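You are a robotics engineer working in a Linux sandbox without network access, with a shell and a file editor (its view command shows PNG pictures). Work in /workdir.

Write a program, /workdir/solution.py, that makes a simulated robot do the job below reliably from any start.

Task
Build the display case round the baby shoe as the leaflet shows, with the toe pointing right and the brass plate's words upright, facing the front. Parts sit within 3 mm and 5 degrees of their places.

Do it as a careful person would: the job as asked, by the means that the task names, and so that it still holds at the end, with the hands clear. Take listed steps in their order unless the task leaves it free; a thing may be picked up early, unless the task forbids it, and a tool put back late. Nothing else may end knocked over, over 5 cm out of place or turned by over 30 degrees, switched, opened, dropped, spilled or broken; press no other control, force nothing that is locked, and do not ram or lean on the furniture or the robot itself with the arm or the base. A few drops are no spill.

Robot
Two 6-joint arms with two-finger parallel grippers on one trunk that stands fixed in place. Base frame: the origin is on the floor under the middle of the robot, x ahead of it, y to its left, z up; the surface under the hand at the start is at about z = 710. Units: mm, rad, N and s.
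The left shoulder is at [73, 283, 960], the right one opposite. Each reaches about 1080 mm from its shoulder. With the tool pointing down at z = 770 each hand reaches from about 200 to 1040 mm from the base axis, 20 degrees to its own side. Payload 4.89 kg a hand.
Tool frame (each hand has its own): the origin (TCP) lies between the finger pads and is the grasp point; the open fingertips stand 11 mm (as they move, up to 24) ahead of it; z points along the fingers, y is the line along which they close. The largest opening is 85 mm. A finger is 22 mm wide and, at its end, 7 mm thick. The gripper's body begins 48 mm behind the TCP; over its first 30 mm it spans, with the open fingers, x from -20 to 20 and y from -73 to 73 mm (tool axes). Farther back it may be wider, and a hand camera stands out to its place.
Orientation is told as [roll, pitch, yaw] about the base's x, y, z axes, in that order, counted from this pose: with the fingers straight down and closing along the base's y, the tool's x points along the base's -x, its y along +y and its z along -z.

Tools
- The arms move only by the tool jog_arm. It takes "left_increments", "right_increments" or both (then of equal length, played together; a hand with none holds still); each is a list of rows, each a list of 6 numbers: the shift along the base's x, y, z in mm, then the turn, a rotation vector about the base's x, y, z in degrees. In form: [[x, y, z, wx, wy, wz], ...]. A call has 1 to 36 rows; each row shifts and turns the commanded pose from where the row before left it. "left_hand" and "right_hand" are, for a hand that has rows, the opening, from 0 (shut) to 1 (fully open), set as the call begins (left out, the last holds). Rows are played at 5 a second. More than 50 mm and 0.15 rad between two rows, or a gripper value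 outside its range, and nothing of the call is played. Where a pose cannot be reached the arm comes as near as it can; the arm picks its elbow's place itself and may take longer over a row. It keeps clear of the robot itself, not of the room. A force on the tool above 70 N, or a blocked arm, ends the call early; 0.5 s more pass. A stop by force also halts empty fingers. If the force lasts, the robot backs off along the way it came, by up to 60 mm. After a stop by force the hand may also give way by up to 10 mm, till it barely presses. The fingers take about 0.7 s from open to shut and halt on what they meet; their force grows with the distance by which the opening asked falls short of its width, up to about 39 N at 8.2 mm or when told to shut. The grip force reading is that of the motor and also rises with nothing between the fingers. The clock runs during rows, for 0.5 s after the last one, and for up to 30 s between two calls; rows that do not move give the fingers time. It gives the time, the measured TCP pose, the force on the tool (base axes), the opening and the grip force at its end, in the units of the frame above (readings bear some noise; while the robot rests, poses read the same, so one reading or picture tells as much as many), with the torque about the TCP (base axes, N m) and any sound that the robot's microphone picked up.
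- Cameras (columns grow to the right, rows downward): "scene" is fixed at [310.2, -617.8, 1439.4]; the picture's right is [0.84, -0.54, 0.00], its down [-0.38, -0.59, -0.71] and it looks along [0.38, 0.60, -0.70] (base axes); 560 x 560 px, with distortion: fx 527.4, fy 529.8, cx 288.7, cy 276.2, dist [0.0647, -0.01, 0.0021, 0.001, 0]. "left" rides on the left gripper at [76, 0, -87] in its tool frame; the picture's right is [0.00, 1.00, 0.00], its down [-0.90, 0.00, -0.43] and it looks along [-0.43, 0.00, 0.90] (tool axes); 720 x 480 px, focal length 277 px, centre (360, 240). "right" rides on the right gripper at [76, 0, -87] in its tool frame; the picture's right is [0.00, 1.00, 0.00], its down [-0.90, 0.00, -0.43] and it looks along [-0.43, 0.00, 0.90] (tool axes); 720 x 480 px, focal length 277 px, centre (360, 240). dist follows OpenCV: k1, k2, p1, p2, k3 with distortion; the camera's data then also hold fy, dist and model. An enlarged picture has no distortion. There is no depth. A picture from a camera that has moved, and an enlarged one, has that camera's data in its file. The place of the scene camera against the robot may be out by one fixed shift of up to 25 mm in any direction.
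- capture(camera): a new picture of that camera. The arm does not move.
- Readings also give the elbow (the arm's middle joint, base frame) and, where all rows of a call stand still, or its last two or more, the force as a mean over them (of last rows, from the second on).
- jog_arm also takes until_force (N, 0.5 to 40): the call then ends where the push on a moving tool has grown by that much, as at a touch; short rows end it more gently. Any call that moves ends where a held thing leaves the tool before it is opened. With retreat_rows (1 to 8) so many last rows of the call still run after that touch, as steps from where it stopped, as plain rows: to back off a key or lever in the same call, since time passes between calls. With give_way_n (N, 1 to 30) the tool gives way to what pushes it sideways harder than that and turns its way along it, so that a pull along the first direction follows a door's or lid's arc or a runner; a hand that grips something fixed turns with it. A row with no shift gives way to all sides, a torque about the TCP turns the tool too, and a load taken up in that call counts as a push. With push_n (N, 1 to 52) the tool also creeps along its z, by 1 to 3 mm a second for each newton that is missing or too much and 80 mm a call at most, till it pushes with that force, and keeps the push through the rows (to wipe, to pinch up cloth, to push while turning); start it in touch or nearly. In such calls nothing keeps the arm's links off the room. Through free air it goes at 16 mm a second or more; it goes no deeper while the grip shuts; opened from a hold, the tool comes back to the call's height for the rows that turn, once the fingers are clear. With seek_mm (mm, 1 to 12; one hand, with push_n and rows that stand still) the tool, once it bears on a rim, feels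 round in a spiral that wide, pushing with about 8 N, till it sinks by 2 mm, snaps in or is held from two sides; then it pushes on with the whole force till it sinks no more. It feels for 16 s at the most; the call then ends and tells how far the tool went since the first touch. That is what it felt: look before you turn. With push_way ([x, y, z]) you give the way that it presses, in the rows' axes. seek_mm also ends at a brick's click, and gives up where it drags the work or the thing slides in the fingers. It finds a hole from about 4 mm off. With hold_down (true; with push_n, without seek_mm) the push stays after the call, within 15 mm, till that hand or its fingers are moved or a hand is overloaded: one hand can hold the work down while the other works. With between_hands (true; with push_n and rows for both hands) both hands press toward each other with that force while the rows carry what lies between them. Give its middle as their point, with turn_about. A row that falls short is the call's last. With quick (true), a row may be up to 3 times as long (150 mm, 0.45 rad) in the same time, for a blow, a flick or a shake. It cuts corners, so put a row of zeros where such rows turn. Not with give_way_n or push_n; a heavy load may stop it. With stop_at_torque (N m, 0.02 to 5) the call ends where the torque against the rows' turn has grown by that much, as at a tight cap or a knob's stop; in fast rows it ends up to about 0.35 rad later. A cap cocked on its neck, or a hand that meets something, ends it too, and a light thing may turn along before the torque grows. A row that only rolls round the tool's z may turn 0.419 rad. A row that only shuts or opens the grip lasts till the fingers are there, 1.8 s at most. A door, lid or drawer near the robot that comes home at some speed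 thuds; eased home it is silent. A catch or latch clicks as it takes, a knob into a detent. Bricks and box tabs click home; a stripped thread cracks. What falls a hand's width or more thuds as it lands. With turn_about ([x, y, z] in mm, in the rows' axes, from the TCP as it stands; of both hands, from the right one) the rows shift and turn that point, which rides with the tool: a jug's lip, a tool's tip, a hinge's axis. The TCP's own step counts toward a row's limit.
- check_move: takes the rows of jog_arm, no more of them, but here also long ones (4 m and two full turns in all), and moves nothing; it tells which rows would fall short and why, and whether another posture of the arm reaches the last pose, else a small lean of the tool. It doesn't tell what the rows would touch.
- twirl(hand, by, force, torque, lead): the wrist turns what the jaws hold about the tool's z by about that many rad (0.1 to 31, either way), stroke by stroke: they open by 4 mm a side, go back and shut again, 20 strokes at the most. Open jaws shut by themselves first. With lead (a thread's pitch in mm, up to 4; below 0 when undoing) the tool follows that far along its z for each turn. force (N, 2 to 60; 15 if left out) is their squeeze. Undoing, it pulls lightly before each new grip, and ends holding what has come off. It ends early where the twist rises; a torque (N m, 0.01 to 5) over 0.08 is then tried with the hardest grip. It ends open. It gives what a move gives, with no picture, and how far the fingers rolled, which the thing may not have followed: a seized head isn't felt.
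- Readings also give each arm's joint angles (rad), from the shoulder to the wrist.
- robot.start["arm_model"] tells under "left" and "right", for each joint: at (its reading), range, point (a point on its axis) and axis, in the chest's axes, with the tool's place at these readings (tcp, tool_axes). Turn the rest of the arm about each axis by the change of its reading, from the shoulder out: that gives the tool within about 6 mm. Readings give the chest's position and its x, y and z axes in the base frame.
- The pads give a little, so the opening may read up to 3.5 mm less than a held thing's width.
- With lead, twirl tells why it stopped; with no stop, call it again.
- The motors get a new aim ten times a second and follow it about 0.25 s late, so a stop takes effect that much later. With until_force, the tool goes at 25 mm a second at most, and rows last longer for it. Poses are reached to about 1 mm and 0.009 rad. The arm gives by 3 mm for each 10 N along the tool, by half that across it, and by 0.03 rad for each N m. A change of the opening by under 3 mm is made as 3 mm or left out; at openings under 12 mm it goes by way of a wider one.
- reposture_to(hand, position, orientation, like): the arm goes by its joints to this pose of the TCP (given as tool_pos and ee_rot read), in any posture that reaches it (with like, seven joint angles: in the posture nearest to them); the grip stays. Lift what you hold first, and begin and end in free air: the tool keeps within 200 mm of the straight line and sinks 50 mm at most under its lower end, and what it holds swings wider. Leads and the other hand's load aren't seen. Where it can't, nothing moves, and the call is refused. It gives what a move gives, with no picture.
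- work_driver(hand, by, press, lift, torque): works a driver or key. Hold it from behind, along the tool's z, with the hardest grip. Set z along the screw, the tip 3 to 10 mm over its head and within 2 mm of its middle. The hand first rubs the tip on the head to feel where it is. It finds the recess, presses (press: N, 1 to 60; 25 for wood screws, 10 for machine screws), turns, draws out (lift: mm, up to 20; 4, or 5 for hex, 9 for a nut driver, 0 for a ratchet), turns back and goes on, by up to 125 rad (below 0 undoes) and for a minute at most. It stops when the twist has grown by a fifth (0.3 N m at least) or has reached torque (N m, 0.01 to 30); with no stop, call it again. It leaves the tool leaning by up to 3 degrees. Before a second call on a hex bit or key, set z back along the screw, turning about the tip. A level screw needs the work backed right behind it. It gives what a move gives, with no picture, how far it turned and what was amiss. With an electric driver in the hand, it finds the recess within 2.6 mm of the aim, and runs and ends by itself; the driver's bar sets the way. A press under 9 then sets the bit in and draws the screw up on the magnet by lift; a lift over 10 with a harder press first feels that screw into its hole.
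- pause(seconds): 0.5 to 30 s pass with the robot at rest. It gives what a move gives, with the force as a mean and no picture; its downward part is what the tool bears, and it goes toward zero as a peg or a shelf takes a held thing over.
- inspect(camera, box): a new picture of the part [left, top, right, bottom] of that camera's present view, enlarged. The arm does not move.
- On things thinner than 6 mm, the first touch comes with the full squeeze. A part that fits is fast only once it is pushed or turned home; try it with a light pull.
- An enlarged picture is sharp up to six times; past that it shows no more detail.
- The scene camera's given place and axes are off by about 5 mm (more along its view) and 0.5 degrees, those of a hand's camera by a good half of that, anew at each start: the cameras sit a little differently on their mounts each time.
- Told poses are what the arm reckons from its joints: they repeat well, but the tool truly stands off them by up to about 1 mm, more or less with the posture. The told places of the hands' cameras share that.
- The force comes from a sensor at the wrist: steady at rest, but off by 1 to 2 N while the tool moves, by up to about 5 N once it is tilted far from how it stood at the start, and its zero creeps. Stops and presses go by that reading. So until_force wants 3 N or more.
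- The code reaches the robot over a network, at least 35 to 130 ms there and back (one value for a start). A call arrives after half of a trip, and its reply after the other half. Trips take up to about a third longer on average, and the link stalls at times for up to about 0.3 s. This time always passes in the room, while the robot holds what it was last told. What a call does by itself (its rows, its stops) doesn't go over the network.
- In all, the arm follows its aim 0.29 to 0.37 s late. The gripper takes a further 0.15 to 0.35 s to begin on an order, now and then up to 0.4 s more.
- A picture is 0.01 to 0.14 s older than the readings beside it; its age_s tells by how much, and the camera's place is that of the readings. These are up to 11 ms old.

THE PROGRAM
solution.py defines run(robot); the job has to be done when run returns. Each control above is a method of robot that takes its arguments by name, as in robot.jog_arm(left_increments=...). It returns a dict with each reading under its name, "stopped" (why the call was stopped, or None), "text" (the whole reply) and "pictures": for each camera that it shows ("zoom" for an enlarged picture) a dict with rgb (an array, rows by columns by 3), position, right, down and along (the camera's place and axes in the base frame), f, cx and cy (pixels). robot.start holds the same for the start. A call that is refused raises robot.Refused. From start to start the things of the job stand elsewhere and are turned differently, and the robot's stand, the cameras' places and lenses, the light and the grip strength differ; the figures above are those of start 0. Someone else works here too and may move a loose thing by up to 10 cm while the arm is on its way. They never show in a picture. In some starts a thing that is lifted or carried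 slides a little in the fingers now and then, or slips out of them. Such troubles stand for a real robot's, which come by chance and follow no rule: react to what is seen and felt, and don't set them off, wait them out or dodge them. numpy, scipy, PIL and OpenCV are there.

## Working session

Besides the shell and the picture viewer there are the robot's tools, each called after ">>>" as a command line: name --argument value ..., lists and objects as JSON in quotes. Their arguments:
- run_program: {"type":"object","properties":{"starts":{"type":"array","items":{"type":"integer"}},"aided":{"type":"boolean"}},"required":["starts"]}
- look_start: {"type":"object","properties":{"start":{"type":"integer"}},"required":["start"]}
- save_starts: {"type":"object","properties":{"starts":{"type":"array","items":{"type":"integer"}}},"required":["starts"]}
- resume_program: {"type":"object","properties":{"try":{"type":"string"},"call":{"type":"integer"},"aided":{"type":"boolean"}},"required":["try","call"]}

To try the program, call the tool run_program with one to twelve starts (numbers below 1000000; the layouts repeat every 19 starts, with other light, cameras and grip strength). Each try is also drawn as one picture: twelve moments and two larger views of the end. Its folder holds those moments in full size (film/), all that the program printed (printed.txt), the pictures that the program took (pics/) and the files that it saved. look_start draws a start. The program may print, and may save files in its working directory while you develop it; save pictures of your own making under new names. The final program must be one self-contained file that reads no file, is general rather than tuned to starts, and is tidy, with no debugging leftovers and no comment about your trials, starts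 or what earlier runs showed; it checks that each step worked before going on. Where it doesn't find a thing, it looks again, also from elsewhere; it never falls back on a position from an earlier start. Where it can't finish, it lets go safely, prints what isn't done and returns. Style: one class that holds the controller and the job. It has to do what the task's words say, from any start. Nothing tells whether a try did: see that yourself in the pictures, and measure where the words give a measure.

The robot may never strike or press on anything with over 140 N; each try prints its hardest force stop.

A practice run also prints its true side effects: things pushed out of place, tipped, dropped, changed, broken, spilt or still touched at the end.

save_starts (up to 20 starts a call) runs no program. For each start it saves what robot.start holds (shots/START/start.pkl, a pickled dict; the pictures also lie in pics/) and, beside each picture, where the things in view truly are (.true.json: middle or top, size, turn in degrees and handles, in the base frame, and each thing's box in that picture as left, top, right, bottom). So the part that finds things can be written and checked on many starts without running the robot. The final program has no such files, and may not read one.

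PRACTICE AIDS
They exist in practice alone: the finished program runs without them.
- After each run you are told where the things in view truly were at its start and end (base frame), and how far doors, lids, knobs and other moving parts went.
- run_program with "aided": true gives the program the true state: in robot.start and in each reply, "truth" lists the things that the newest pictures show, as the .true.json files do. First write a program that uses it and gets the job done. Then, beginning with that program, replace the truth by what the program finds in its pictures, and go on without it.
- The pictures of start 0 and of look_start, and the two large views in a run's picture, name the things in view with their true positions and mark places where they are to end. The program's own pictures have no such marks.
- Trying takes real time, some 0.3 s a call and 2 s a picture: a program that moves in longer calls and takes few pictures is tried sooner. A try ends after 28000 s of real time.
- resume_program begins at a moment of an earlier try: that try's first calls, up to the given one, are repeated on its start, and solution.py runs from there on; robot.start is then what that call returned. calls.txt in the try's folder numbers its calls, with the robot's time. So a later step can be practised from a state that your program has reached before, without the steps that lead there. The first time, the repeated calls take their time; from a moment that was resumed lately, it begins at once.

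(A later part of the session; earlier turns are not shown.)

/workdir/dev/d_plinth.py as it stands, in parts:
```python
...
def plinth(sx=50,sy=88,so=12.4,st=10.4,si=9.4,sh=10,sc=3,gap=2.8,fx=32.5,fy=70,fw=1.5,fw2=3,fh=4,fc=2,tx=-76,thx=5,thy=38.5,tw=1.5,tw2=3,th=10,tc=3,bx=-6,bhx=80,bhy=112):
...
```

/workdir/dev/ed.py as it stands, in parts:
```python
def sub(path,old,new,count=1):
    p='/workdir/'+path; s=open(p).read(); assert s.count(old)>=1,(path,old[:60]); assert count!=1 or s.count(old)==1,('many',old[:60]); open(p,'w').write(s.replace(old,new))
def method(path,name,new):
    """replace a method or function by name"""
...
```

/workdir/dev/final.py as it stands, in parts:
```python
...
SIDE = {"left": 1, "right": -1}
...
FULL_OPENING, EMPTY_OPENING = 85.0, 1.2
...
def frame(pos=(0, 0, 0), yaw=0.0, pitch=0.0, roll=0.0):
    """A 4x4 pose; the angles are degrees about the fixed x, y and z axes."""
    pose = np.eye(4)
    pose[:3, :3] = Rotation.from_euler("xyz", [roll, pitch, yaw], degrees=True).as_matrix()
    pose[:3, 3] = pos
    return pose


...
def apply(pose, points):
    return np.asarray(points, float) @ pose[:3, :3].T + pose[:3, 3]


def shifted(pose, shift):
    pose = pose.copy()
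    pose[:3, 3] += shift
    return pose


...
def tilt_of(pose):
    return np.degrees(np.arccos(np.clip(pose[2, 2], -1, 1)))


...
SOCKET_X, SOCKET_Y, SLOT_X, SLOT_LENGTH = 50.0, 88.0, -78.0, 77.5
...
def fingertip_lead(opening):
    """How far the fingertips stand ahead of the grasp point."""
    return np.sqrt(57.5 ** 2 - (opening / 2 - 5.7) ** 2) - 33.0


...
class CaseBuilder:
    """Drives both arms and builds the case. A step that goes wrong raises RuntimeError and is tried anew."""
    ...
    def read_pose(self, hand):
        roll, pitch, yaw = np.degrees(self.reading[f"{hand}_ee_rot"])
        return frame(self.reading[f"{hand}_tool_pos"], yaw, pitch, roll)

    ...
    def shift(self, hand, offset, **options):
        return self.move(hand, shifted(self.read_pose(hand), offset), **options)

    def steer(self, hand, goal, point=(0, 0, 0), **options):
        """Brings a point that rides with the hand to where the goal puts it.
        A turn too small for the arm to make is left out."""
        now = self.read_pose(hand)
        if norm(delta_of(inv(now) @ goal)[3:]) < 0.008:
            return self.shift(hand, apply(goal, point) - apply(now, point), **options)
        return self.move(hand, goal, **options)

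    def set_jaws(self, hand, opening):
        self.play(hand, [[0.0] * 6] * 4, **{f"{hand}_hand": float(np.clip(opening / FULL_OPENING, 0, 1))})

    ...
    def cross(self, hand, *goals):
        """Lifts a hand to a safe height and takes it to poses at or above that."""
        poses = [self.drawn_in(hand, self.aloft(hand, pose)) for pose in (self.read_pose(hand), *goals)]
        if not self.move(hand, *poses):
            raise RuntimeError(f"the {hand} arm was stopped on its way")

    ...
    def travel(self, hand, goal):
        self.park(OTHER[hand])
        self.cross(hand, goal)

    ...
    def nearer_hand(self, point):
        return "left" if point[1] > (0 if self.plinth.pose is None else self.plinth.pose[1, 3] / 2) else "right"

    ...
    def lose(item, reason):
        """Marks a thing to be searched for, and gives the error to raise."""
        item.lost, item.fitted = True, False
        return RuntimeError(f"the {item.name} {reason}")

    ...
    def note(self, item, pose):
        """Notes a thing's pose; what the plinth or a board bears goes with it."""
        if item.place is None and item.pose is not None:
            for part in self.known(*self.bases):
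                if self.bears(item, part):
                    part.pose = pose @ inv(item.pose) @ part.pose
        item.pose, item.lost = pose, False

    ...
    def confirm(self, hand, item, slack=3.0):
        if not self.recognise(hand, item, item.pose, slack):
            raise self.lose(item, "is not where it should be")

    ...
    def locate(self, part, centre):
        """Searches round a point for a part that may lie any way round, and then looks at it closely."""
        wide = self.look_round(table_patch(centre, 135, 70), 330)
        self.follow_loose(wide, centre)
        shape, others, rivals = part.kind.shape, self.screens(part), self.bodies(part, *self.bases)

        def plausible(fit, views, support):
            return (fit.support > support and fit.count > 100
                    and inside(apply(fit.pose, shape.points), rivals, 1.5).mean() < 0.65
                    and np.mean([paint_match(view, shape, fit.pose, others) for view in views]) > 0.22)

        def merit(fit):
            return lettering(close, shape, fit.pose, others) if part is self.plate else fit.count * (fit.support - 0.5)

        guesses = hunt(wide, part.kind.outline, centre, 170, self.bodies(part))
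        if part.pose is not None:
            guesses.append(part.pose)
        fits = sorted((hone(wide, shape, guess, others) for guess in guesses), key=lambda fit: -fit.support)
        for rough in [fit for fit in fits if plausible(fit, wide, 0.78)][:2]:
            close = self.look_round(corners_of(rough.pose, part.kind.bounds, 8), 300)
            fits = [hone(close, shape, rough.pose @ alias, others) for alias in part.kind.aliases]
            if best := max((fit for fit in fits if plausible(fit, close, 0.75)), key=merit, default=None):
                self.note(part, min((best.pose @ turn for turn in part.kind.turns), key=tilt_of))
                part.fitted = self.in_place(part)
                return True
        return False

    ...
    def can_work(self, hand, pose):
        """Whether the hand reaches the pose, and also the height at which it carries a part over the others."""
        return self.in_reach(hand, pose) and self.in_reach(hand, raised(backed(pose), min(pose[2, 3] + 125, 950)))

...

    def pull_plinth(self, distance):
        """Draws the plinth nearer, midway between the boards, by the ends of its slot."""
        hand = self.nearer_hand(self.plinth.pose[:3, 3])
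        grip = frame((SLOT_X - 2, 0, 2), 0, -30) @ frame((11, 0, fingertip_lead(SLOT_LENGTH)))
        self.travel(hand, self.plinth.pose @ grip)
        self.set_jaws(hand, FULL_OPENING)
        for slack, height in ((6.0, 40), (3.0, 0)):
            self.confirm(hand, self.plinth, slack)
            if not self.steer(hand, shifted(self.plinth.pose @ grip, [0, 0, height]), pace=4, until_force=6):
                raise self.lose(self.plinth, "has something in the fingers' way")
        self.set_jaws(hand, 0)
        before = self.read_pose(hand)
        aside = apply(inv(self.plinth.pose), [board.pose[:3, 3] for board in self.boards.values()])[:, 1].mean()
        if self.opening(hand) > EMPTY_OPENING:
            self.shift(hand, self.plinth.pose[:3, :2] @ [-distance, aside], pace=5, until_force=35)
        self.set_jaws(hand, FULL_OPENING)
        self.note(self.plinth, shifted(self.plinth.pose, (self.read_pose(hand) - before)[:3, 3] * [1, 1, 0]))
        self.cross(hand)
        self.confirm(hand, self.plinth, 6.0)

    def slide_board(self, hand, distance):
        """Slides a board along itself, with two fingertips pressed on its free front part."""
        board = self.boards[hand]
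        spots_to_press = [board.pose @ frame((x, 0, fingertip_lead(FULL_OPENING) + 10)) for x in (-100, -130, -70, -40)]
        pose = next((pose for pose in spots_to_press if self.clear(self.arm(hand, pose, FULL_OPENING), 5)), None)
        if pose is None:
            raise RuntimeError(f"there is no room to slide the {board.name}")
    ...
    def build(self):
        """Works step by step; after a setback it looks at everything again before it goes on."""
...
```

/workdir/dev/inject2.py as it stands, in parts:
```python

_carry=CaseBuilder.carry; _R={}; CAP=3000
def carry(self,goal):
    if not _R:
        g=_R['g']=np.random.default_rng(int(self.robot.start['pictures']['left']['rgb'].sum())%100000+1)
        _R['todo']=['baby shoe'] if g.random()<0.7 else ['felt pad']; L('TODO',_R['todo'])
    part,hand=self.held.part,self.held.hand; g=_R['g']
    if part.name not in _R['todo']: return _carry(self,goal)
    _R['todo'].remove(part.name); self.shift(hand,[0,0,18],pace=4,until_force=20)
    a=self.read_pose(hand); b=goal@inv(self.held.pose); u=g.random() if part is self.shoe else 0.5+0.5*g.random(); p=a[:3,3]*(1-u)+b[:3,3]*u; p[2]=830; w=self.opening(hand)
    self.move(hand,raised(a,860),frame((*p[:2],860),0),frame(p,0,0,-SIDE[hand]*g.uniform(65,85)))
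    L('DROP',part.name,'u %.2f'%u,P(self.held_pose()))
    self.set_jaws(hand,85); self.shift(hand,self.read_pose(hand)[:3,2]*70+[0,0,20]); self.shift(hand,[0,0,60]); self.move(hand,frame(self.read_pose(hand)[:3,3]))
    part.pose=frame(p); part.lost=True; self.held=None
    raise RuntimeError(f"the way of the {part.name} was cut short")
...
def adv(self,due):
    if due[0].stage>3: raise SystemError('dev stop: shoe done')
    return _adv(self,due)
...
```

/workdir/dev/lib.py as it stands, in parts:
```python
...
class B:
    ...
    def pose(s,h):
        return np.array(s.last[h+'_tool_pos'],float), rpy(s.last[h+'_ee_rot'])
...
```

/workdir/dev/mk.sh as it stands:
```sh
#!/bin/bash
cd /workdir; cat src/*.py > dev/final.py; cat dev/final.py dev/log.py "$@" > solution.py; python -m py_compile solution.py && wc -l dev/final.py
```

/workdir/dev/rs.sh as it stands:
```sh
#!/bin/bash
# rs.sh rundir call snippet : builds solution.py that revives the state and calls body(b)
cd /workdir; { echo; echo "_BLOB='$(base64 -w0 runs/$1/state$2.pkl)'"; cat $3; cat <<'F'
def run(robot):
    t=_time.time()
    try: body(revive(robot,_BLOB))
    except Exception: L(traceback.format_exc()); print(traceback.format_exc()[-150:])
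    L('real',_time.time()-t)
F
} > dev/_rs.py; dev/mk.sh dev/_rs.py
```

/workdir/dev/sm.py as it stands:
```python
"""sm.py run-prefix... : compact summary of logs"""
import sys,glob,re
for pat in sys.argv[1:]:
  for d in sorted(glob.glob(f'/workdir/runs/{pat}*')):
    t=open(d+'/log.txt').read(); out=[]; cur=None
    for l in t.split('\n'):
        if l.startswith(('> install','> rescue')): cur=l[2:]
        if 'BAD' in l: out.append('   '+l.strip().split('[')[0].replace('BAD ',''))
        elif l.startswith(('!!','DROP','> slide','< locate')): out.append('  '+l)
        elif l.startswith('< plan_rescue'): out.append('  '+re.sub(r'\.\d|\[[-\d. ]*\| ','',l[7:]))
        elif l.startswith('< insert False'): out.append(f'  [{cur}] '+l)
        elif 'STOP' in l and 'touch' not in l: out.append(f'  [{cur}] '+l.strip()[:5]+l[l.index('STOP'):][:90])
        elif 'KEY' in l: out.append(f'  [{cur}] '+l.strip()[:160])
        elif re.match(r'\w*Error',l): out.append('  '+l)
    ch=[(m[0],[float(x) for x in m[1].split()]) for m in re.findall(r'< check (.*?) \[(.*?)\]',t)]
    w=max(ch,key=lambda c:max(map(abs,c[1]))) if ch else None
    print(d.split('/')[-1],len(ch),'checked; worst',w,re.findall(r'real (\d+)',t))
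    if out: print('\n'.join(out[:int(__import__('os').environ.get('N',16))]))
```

```bash
cd /workdir/dev; cat > _e.py <<'E'
from ed import *
sub('src/50_find.py','''        def plausible(fit, views, support):
            return (fit.support > support and fit.count > 100''','''        def plausible(fit, views, least, least_for_tipped_shoe):
            tipped = part is self.shoe and tilt_of(fit.pose) > 40
            return (fit.support > (least_for_tipped_shoe if tipped else least) and fit.count > 100''')
sub('src/50_find.py','plausible(fit, wide, 0.78)','plausible(fit, wide, 0.78, 0.7)')
sub('src/50_find.py','plausible(fit, close, 0.75)','plausible(fit, close, 0.75, 0.55)')
method('src/60_build.py','pull_plinth','''
    def pull_plinth(self, distance):
        """Draws the plinth nearer by its slot, keeping between the boards. Where an upright hand doesn't reach,
        a leaning one takes the slot by its ends; that grip holds for a short stroke only."""
        hand = self.nearer_hand(self.plinth.pose[:3, 3])
        grip, opening = frame((SLOT_X, 0, 26.5), -90 * SIDE[hand]), 26
        if not self.can_work(hand, self.plinth.pose @ grip):
            grip = frame((SLOT_X, 0, 2), 0, -30) @ frame((11, 0, fingertip_lead(SLOT_LENGTH)))
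            opening, distance = FULL_OPENING, 35
        self.travel(hand, self.plinth.pose @ grip)
        self.set_jaws(hand, opening)
        for slack, height in ((6.0, 40), (3.0, 0)):
            self.confirm(hand, self.plinth, slack)
            if not self.steer(hand, shifted(self.plinth.pose @ grip, [0, 0, height]), pace=4, until_force=6):
                raise self.lose(self.plinth, "has something in the fingers' way")
        self.set_jaws(hand, 0)
        before = self.read_pose(hand)
        lane = apply(inv(self.plinth.pose), [board.pose[:3, 3] for board in self.boards.values()])[:, 1].mean()
        stroke = [-distance, np.clip(lane, -distance / 7, distance / 7)]
        if self.opening(hand) > EMPTY_OPENING:
            self.shift(hand, self.plinth.pose[:3, :2] @ stroke, pace=5, until_force=35)
        self.set_jaws(hand, opening)
        self.note(self.plinth, shifted(self.plinth.pose, (self.read_pose(hand) - before)[:3, 3] * [1, 1, 0]))
        self.cross(hand)
        self.confirm(hand, self.plinth, 10.0)
''')
E
python _e.py; ./mk.sh; awk 'length>120' final.py; ls ../runs/030_start237/state*; ls ../runs/029_start221/state*
cat > s_3.py <<'E'
CAP=1500
_adv=CaseBuilder.advance
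def adv(self,due):
    if due[0].stage>STOP: raise SystemError('dev stop')
    return _adv(self,due)
CaseBuilder.advance=adv
STOP=3
def body(b): b.build()
E
./rs.sh 030_start237 160 dev/s_3.py
```

```text
1740 dev/final.py
../runs/030_start237/state0.pkl
../runs/030_start237/state118.pkl
../runs/030_start237/state146.pkl
../runs/030_start237/state160.pkl
../runs/030_start237/state24.pkl
../runs/030_start237/state373.pkl
../runs/030_start237/state49.pkl
../runs/030_start237/state5.pkl
../runs/030_start237/state561.pkl
../runs/030_start237/state60.pkl
../runs/030_start237/state64.pkl
../runs/030_start237/state71.pkl
../runs/030_start237/state775.pkl
../runs/030_start237/state84.pkl
../runs/030_start237/state95.pkl
../runs/029_start221/state0.pkl
../runs/029_start221/state108.pkl
../runs/029_start221/state113.pkl
../runs/029_start221/state117.pkl
../runs/029_start221/state123.pkl
../runs/029_start221/state136.pkl
../runs/029_start221/state141.pkl
../runs/029_start221/state145.pkl
../runs/029_start221/state151.pkl
../runs/029_start221/state164.pkl
../runs/029_start221/state169.pkl
../runs/029_start221/state173.pkl
../runs/029_start221/state179.pkl
../runs/029_start221/state192.pkl
../runs/029_start221/state197.pkl
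../runs/029_start221/state201.pkl
../runs/029_start221/state207.pkl
../runs/029_start221/state220.pkl
../runs/029_start221/state24.pkl
../runs/029_start221/state49.pkl
../runs/029_start221/state5.pkl
../runs/029_start221/state55.pkl
../runs/029_start221/state59.pkl
../runs/029_start221/state65.pkl
../runs/029_start221/state78.pkl
../runs/029_start221/state85.pkl
../runs/029_start221/state89.pkl
../runs/029_start221/state95.pkl
1740 dev/final.py
```

>>> resume_program --try "030_start237" --call 160 --aided true

```text
start 237: the program ran to its end; ended at 625 s after 168 calls; force stops 0; side effects: none; picture: runs/031_start237/film.png
truly, at the start (base frame, mm): stone plinth middle [874.0, 16.0, 727.0], turned -86.0 degrees; felt pad middle [714.0, 280.0, 727.0], turned -88.0 degrees; baby shoe middle [748.0, -194.0, 743.0], turned 39.0 degrees; corner post middle [781.0, 407.0, 768.0], turned -88.0 degrees; corner post middle [782.0, 347.0, 768.0], turned -88.0 degrees; corner post middle [784.0, 287.0, 768.0], turned -88.0 degrees; corner post middle [786.0, 227.0, 768.0], turned -88.0 degrees; back panel middle [948.0, 342.0, 767.0], turned -88.0 degrees; long pane middle [898.0, 340.0, 767.0], turned -88.0 degrees; short pane middle [847.0, 379.0, 767.0], turned -88.0 degrees; short pane middle [850.0, 259.0, 767.0], turned -88.0 degrees; case lid middle [915.0, -248.0, 741.0], turned -85.0 degrees; brass plate middle [727.0, -335.0, 734.0], turned -85.0 degrees; case lid board middle [836.0, -255.0, 722.0], turned -85.0 degrees; pane board middle [823.0, 318.0, 722.0], turned -88.0 degrees; right desk drawer middle [778.0, -133.0, 615.0], slid to 0.0 (shut 0.0, open 260.0)
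truly, at the end (base frame, mm): stone plinth middle [813.0, 36.0, 727.0], turned -94.0 degrees; felt pad middle [821.0, 36.0, 743.0], turned -94.0 degrees; baby shoe middle [821.0, 34.0, 777.0], turned -94.0 degrees; corner post middle [781.0, 407.0, 768.0], turned -88.0 degrees; corner post middle [782.0, 347.0, 768.0], turned -88.0 degrees; corner post middle [784.0, 287.0, 768.0], turned -88.0 degrees; corner post middle [786.0, 227.0, 768.0], turned -88.0 degrees; back panel middle [948.0, 342.0, 767.0], turned -88.0 degrees; long pane middle [898.0, 340.0, 767.0], turned -88.0 degrees; short pane middle [847.0, 379.0, 767.0], turned -88.0 degrees; short pane middle [850.0, 259.0, 767.0], turned -88.0 degrees; case lid middle [915.0, -248.0, 741.0], turned -85.0 degrees; brass plate middle [744.0, 41.0, 750.0], turned -93.0 degrees; pane board middle [823.0, 318.0, 722.0], turned -88.0 degrees; sticker middle [1071.0, 135.0, 710.0], turned -79.0 degrees; case lid board middle [836.0, -255.0, 722.0], turned -85.0 degrees
truly, parts that move: right desk drawer slides from 0 (shut) to 260 (open) mm: 0 at the start, 0 to 0 on the way, 0 at the end; left desk drawer slides from 0 (shut) to 260 (open) mm: 0 at the start, 0 to 0 on the way, 0 at the end
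ne 1869, in adv
    if due[0].stage>STOP: raise SystemError('dev stop')
                          ^^^^^^^^^^^^^^^^^^^^^^^^^^^^^
SystemError: dev stop
```

```bash
cd /workdir/dev; N=22 python sm.py 031 | cut -c1-160; grep -h "TRUE free baby shoe" ../runs/03[01]*/log.txt ../runs/029*/log.txt ../runs/025*/log.txt| cut -c1-100; sed -i 's/^STOP=3/STOP=1/' s_3.py; ./rs.sh 029_start221 78 dev/s_3.py
```

```text
031_start237 1 checked; worst ('baby shoe', [-0.49, -1.73, 0.12, 0.05, 0.06, -0.96]) ['551']
  < locate True [782.2 -103.1 734.6 | y149.1 t84.4] fitted=False
   #17 baby shoe s=0.58 n=132 p=0.52 
  < locate True [782.3 -103.1 734.4 | y149.1 t84.2] fitted=False
  rescue right cost 4 rank 1 skew 0 hand y21 t35] -> y121 t61] part y151 t69]
  < locate True [681.2 189.3 716.5 | y175.9 t8.1] fitted=False
  !! c328 dev stop
  [install baby shoe c281] if duSTOP: raise SystemError('dev stop')
  SystemError: dev stop
  TRUE free baby shoe [ 0.17 -1.15 32.  ] yaw -1.0 tilt 0
  TRUE free baby shoe [ 1.18 -0.89 32.  ] yaw 0.0 tilt 0
  TRUE free baby shoe [ -71.64 -251.3    -2.  ] yaw 35.0 tilt 0
  TRUE free baby shoe [ 0.06  0.12 32.  ] yaw 0.0 tilt 0
  TRUE free baby shoe [-0.    0.28 32.  ] yaw 0.0 tilt 0
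  TRUE free baby shoe [-163.44 -201.65   -2.  ] yaw 19.0 tilt 0
  TRUE free baby shoe [ 0.05  0.44 32.  ] yaw 0.0 tilt 0
  TRUE free baby shoe [ 1.12 -1.37 32.  ] yaw -1.0 tilt 0
  TRUE free baby shoe [ -90.15 -228.61   -2.  ] yaw 30.0 tilt 0
  TRUE free baby shoe [-135.67 -258.04   -2.  ] yaw 36.0 tilt 0
  TRUE free baby shoe [-0.01  0.42 32.  ] yaw 0.0 tilt 0
  TRUE free baby shoe [ 0.04  0.58 32.  ] yaw 0.0 tilt 0
  TRUE free baby shoe [ -41.75 -254.11   -2.  ] yaw 33.0 tilt 0
  TRUE free baby shoe [ 1.04 -0.53 32.  ] yaw 0.0 tilt 0
  TRUE free baby shoe [ 0.17  1.14 32.  ] yaw 0.0 tilt 0
  TRUE free baby shoe [ 0.04 -0.58 32.  ] yaw 0.0 tilt 0
  TRUE free baby shoe [ 0.12 -1.44 32.  ] yaw 0.0 tilt 0
  TRUE free baby shoe [-1.01  0.37 32.  ] yaw 1.0 tilt 0
  TRUE free baby shoe [ 0.96 -1.31 32.  ] yaw 0.0 tilt 0
  TRUE free baby shoe [ 0.06  0.3  32.  ] yaw 0.0 tilt 0
  TRUE free baby shoe [-49.94  88.3   50.  ] yaw 0.0 tilt 0
  TRUE free baby shoe [-0.   -0.14 32.  ] yaw -1.0 tilt 0
  TRUE free baby shoe [-50.    87.86  50.  ] yaw -1.0 tilt 0
  TRUE free baby shoe [ 1.02 -0.84 32.  ] yaw 0.0 tilt 0
  TRUE free baby shoe [ 1.19  0.72 32.  ] yaw -1.0 tilt 0
  TRUE free baby shoe [ -18.26 -201.33   16.  ] yaw 35.0 tilt 0
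  TRUE free baby shoe [ -50.37 -173.15   16.  ] yaw 6.0 tilt 0
  TRUE free baby shoe [ 0.97  0.78 32.  ] yaw 0.0 tilt 0
  TRUE free baby shoe [-0.01  0.42 32.  ] yaw 0.0 tilt 0
  TRUE free baby shoe [ 0.99  0.31 32.  ] yaw 0.0 tilt 0
  TRUE free baby shoe [ 2.15 -0.94 32.  ] yaw 0.0 tilt 0
  TRUE free baby shoe [ -51.38 -170.88   16.  ] yaw 5.0 tilt 0
  TRUE free baby shoe [-138.93 -220.67   -2.  ] yaw 27.0 tilt 0
  TRUE free baby shoe [ 0.98  0.63 32.  ] yaw -1.0 tilt 0
  TRUE free baby shoe [ -88.25 -188.46   -2.  ] yaw 23.0 tilt 0
  TRUE free baby shoe [-129.67 -238.7    -2.  ] yaw 34.0 tilt 0
  TRUE free baby shoe [ 0.99  0.47 32.  ] yaw 0.0 tilt 0
  TRUE free baby shoe [ -35.48 -223.46   -2.  ] yaw 32.0 tilt 0
  TRUE free baby shoe [ 1.19 -2.36 32.  ] yaw -2.0 tilt 0
  TRUE free baby shoe [ 1.03 -0.69 32.  ] yaw -1.0 tilt 0
  TRUE free baby shoe [ -91.15 -222.91   -2.  ] yaw 39.0 tilt 0
  TRUE free baby shoe [-0.93 -0.26 32.  ] yaw -1.0 tilt 0
  TRUE free baby shoe [ 1.18 -0.89 32.  ] yaw 0.0 tilt 0
  TRUE free baby shoe [ 0.24 -0.15 32.  ] yaw 0.0 tilt 0
  TRUE free baby shoe [ 0.99  0.31 32.  ] yaw 0.0 tilt 0
  TRUE free baby shoe [-49.01  88.31  50.  ] yaw 0.0 tilt 0
  TRUE free baby shoe [-143.17 -184.02   -2.  ] yaw -8.0 tilt 0
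  TRUE free baby shoe [ 0.05  0.44 32.  ] yaw -1.0 tilt 0
  TRUE free baby shoe [-107.4   -79.28    8.  ] yaw 22.0 tilt 23
  TRUE free baby shoe [ 1.   -0.16 32.  ] yaw 0.0 tilt 0
  TRUE free baby shoe [-49.    87.84  50.  ] yaw -1.0 tilt 0
  TRUE free baby shoe [ 0.12 -1.44 32.  ] yaw 1.0 tilt 0
  TRUE free baby shoe [ -79.1  -241.47   -2.  ] yaw 18.0 tilt 0
  TRUE free baby shoe [-0.93 -0.14 32.  ] yaw 0.0 tilt 0
1740 dev/final.py
```

>>> resume_program --try "029_start221" --call 78 --aided true

```text
start 221: the program ran to its end; ended at 181 s after 34 calls; force stops 0; side effects: none; picture: runs/032_start221/film.png
truly, at the start (base frame, mm): stone plinth middle [891.0, -45.0, 727.0], turned -94.0 degrees; felt pad middle [775.0, 209.0, 727.0], turned -94.0 degrees; baby shoe middle [775.0, -228.0, 743.0], turned -21.0 degrees; corner post middle [853.0, 329.0, 768.0], turned -94.0 degrees; corner post middle [849.0, 269.0, 768.0], turned -94.0 degrees; corner post middle [845.0, 209.0, 768.0], turned -94.0 degrees; corner post middle [840.0, 149.0, 768.0], turned -94.0 degrees; back panel middle [1013.0, 247.0, 767.0], turned -94.0 degrees; long pane middle [963.0, 251.0, 767.0], turned -94.0 degrees; short pane middle [916.0, 294.0, 767.0], turned -94.0 degrees; short pane middle [907.0, 174.0, 767.0], turned -94.0 degrees; case lid middle [917.0, -309.0, 741.0], turned -92.0 degrees; brass plate middle [720.0, -374.0, 734.0], turned -92.0 degrees; case lid board middle [837.0, -307.0, 722.0], turned -92.0 degrees; pane board middle [887.0, 236.0, 722.0], turned -94.0 degrees
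truly, at the end (base frame, mm): stone plinth middle [813.0, -31.0, 727.0], turned -95.0 degrees; felt pad middle [775.0, 209.0, 727.0], turned -94.0 degrees; baby shoe middle [775.0, -228.0, 743.0], turned -21.0 degrees; corner post middle [853.0, 329.0, 768.0], turned -94.0 degrees; corner post middle [849.0, 269.0, 768.0], turned -94.0 degrees; corner post middle [845.0, 209.0, 768.0], turned -94.0 degrees; corner post middle [840.0, 149.0, 768.0], turned -94.0 degrees; back panel middle [1013.0, 247.0, 767.0], turned -94.0 degrees; long pane middle [963.0, 251.0, 767.0], turned -94.0 degrees; short pane middle [916.0, 294.0, 767.0], turned -94.0 degrees; short pane middle [907.0, 174.0, 767.0], turned -94.0 degrees; case lid middle [917.0, -309.0, 741.0], turned -92.0 degrees; brass plate middle [720.0, -374.0, 734.0], turned -92.0 degrees; right desk drawer middle [796.0, -208.0, 615.0], slid to 0.0 (shut 0.0, open 260.0); case lid board middle [837.0, -307.0, 722.0], turned -92.0 degrees; pane board middle [887.0, 236.0, 722.0], turned -94.0 degrees
truly, parts that move: right desk drawer slides from 0 (shut) to 260 (open) mm: 0 at the start, 0 to 0 on the way, 0 at the end
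ne 1869, in adv
    if due[0].stage>STOP: raise SystemError('dev stop')
                          ^^^^^^^^^^^^^^^^^^^^^^^^^^^^^
SystemError: dev stop
```

```bash
cd /workdir/dev; cut -c1-170 ../runs/032_start221/log.txt | grep -v "d=\[0. 0. 0.\]" | head -30; python - <<'E'
import re,glob,numpy as np
D={}
for f in glob.glob('../runs/0[23]*/log.txt'):
    if int(f.split('/')[2][:3])<22: continue
    t=open(f).read()
    for m in re.finditer(r'TRUE free (.*?) \[(.*?)\] yaw (\S+)(?:.*\n){1,6}?< check (.*?) \[(.*?)\]',t):
        D.setdefault((m[1],m[4]),[]).append([*map(float,m[2].split()),float(m[3]),*map(float,m[5].split())])
np.set_printoptions(precision=2,suppress=True,linewidth=200)
for k,v in D.items():
    v=np.array(v); print(k,len(v),'true',np.mean(v[:,:4],0),np.std(v[:,:4],0),'seen',v[:,[4,5,9]].mean(0),v[:,[4,5,9]].std(0))
v=np.array(D[('baby shoe','baby shoe')]); d=v[:,[0,1,3]]-v[:,[4,5,9]]; print(d.mean(0),d.std(0)); print(np.sort(np.hypot(v[:,0],v[:,1])),np.sort(np.hypot(v[:,4],v[:,5])))
E
```

```text
> pull_plinth c78
  #1 ok  plinth s=0.98 n=1090 p=0.92 [974.2 -28.8 734.3 | y-6.4 t0.0] [-0.2  0.5  0.2  0.   0.   0. ]
    c83 t=116 r d=[  0.19   0.99 -98.05] at [899.3 -21.4 794.7 | y-6.3 t30.1] F [0.9, 0.0, 0.6] w 85.2 
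  #2 ok  plinth s=0.97 n=894 p=0.93 [974.3 -28.9 734.3 | y-6.4 t0.0] [ 0.1 -0.1  0.1 -0.   0.   0. ]
    c85 t=120 r d=[ -0.06   0.85 -40.63] at [899.6 -20.2 753.6 | y-6.3 t30.1] F [0.8, 0.1, 0.8] w 85.2 
    c87 t=125 r d=[-35.34  -1.08   0.02] at [866.2 -21.8 752.0 | y-5.9 t30.2] F [7.6, 1.1, 0.7] w 77.2 
  #3 ok  plinth s=0.97 n=1088 p=0.92 [948.0 -30.1 734.2 | y-5.8 t0.0] [ 7.1  1.  -0.2  0.  -0.   0.6]
> pull_plinth c90
  #4 ok  plinth s=0.98 n=1090 p=0.92 [948.1 -30.3 734.2 | y-5.8 t0.0] [ 0.1 -0.1  0.  -0.  -0.   0. ]
    c94 t=139 r d=[ -0.24  -0.33 -98.16] at [873.5 -22.3 794.5 | y-5.6 t30.1] F [0.7, -0.2, 0.9] w 85.2 
  #5 ok  plinth s=0.95 n=896 p=0.94 [947.9 -29.9 734.3 | y-5.8 t0.1] [-0.2  0.3  0.2 -0.   0.1  0. ]
    c96 t=143 r d=[ -0.72   0.   -40.41] at [872.4 -22.3 754.1 | y-5.6 t30.1] F [1.0, 0.3, 0.7] w 85.2 
    c98 t=147 r d=[-35.33  -1.43   0.04] at [839.0 -24.5 752.5 | y-5.4 t30.2] F [7.5, -0.1, 0.6] w 77.2 
  #6 ok  plinth s=0.97 n=1088 p=0.92 [921.4 -31.9 734.3 | y-5.2 t0.0] [ 7.   0.9 -0.1  0.  -0.   0.6]
> pull_plinth c101
  #7 ok  plinth s=0.90 n=1084 p=0.89 [921.5 -32.1 734.1 | y-5.2 t0.1] [ 0.2 -0.2 -0.1  0.  -0.1 -0. ]
    c105 t=165 r d=[  0.24  -1.11 -90.18] at [844.0 -23.8 801.1 | y84.7 t0.2] F [0.5, -0.3, 0.4] w 26.0 
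  #8 ok  plinth s=0.95 n=919 p=0.90 [921.3 -31.9 734.3 | y-5.2 t0.0] [-0.2  0.2  0.2 -0.1 -0.   0. ]
    c107 t=169 r d=[ -0.37  -1.08 -40.34] at [843.7 -24.9 760.8 | y84.7 t0.2] F [0.1, -0.2, 0.5] w 26.0 
    c109 t=176 r d=[-105.38    0.52   -0.07] at [742.5 -26.1 761.7 | y84.6 t0.9] F [11.8, 0.0, 2.7] w 10.0 
  #9 ok  plinth s=0.91 n=1056 p=0.88 [820.5 -31.8 734.6 | y-5.6 t0.0] [ 0.4  1.4  0.2  0.   0.  -0.4]
!! c112 dev stop
Traceback (most recent call last):
  File "solution.py", line 1876, in run
    try: body(revive(robot,_BLOB))
         ~~~~^^^^^^^^^^^^^^^^^^^^^
  File "solution.py", line 1873, in body
    def body(b): b.build()
                 ~~~~~~~^^
  File "solution.py", line 1716, in build
('felt pad', 'felt pad') 57 true [ 0.   -0.29 16.    0.02] [0.47 0.54 0.   0.35] seen [-0.67  0.42 -0.1 ] [0.41 0.35 0.18]
('brass plate', 'brass plate') 57 true [ 0.12  0.03 23.    0.04] [0.48 0.64 0.   0.37] seen [ 0.35  0.18 -0.13] [0.24 0.32 0.19]
('baby shoe', 'baby shoe') 55 true [ 0.35 -0.18 32.   -0.25] [0.7  0.74 0.   0.58] seen [ 0.22  0.13 -0.56] [0.63 0.67 0.44]
('corner post', 'back right post') 44 true [-0.09 -0.2  57.   -0.05] [0.58 0.55 0.   0.3 ] seen [ 0.11 -0.06  0.02] [0.26 0.28 0.19]
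('corner post', 'back left post') 44 true [ 0.34 -0.18 57.   -0.07] [0.63 0.72 0.   0.33] seen [0.01 0.   0.13] [0.15 0.28 0.15]
('corner post', 'front right post') 44 true [ 0.06  0.03 57.    0.02] [0.54 0.6  0.   0.34] seen [ 0.14 -0.1   0.01] [0.23 0.25 0.17]
('corner post', 'front left post') 44 true [ 0.26 -0.04 57.   -0.02] [0.72 0.61 0.   0.26] seen [0.06 0.13 0.14] [0.17 0.29 0.19]
('long pane', 'long pane') 44 true [-0.13 -0.14 56.   -0.16] [0.63 0.67 0.   0.37] seen [-0.    0.03 -0.1 ] [0.46 0.87 0.16]
('back panel', 'back panel') 44 true [-0.05 -0.56 56.    0.  ] [0.59 0.62 0.   0.21] seen [-0.03 -0.4   0.  ] [0.43 0.39 0.18]
('short pane', 'right pane') 44 true [-0.35 -0.05 56.   -0.09] [0.54 0.62 0.   0.47] seen [-0.1  -0.17  0.12] [0.53 0.54 0.24]
('short pane', 'left pane') 41 true [-0.18 -0.51 56.   -0.12] [0.62 0.67 0.   0.39] seen [-0.06 -0.21 -0.19] [0.35 0.21 0.27]
('case lid', 'lid') 42 true [ 0.28 -0.04 24.33 -0.14] [0.44 0.59 0.47 0.35] seen [ 0.1  -0.4   0.04] [0.29 0.39 0.15]
[ 0.13 -0.32  0.31] [0.42 0.38 0.42]
[0.06 0.13 0.14 0.14 0.28 0.28 0.28 0.28 0.31 0.31 0.31 0.42 0.42 0.42 0.44 0.44 0.49 0.58 0.58 0.58 0.66 0.7  0.86 0.94 0.97 1.01 1.01 1.03 1.03 1.04 1.04 1.07 1.08 1.1  1.11 1.15 1.16 1.17 1.17
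 1.24 1.24 1.28 1.32 1.32 1.39 1.44 1.44 1.44 1.48 1.48 1.62 1.77 1.77 2.35 2.64] [0.03 0.07 0.13 0.17 0.28 0.28 0.33 0.35 0.36 0.38 0.38 0.4  0.43 0.44 0.45 0.46 0.5  0.57 0.64 0.65 0.67 0.76 0.8  0.81 0.82 0.84 0.87 0.87 0.88 0.88 0.89 0.9  0.92 0.94 0.94 0.94 0.95 1.05 1.07
 1.08 1.12 1.16 1.24 1.24 1.26 1.28 1.34 1.36 1.38 1.48 1.5  1.62 1.66 1.75 1.8 ]
```

```bash
cd /workdir/dev; sed -i "s/if g.random()<0.7 else/if g.random()<0.0 else/; s/due\[0\].stage>3/due[0].stage>30/; s/CAP=3000/CAP=4200/; s/else 0.5+0.5\*g.random()/else 0.45+0.45*g.random()/" inject2.py; sed -i "s/u=g.random() if part is self.shoe/u=g.random() if part is self.shoe/; s/p\[2\]=830/p[2]=830; p[0]=min(p[0],a[0,3]+60)/; s/-SIDE\[hand\]\*g.uniform(65,85)/SIDE[hand]*g.uniform(55,80)/" inject2.py; ./mk.sh dev/inject2.py
```

```text
1740 dev/final.py
```

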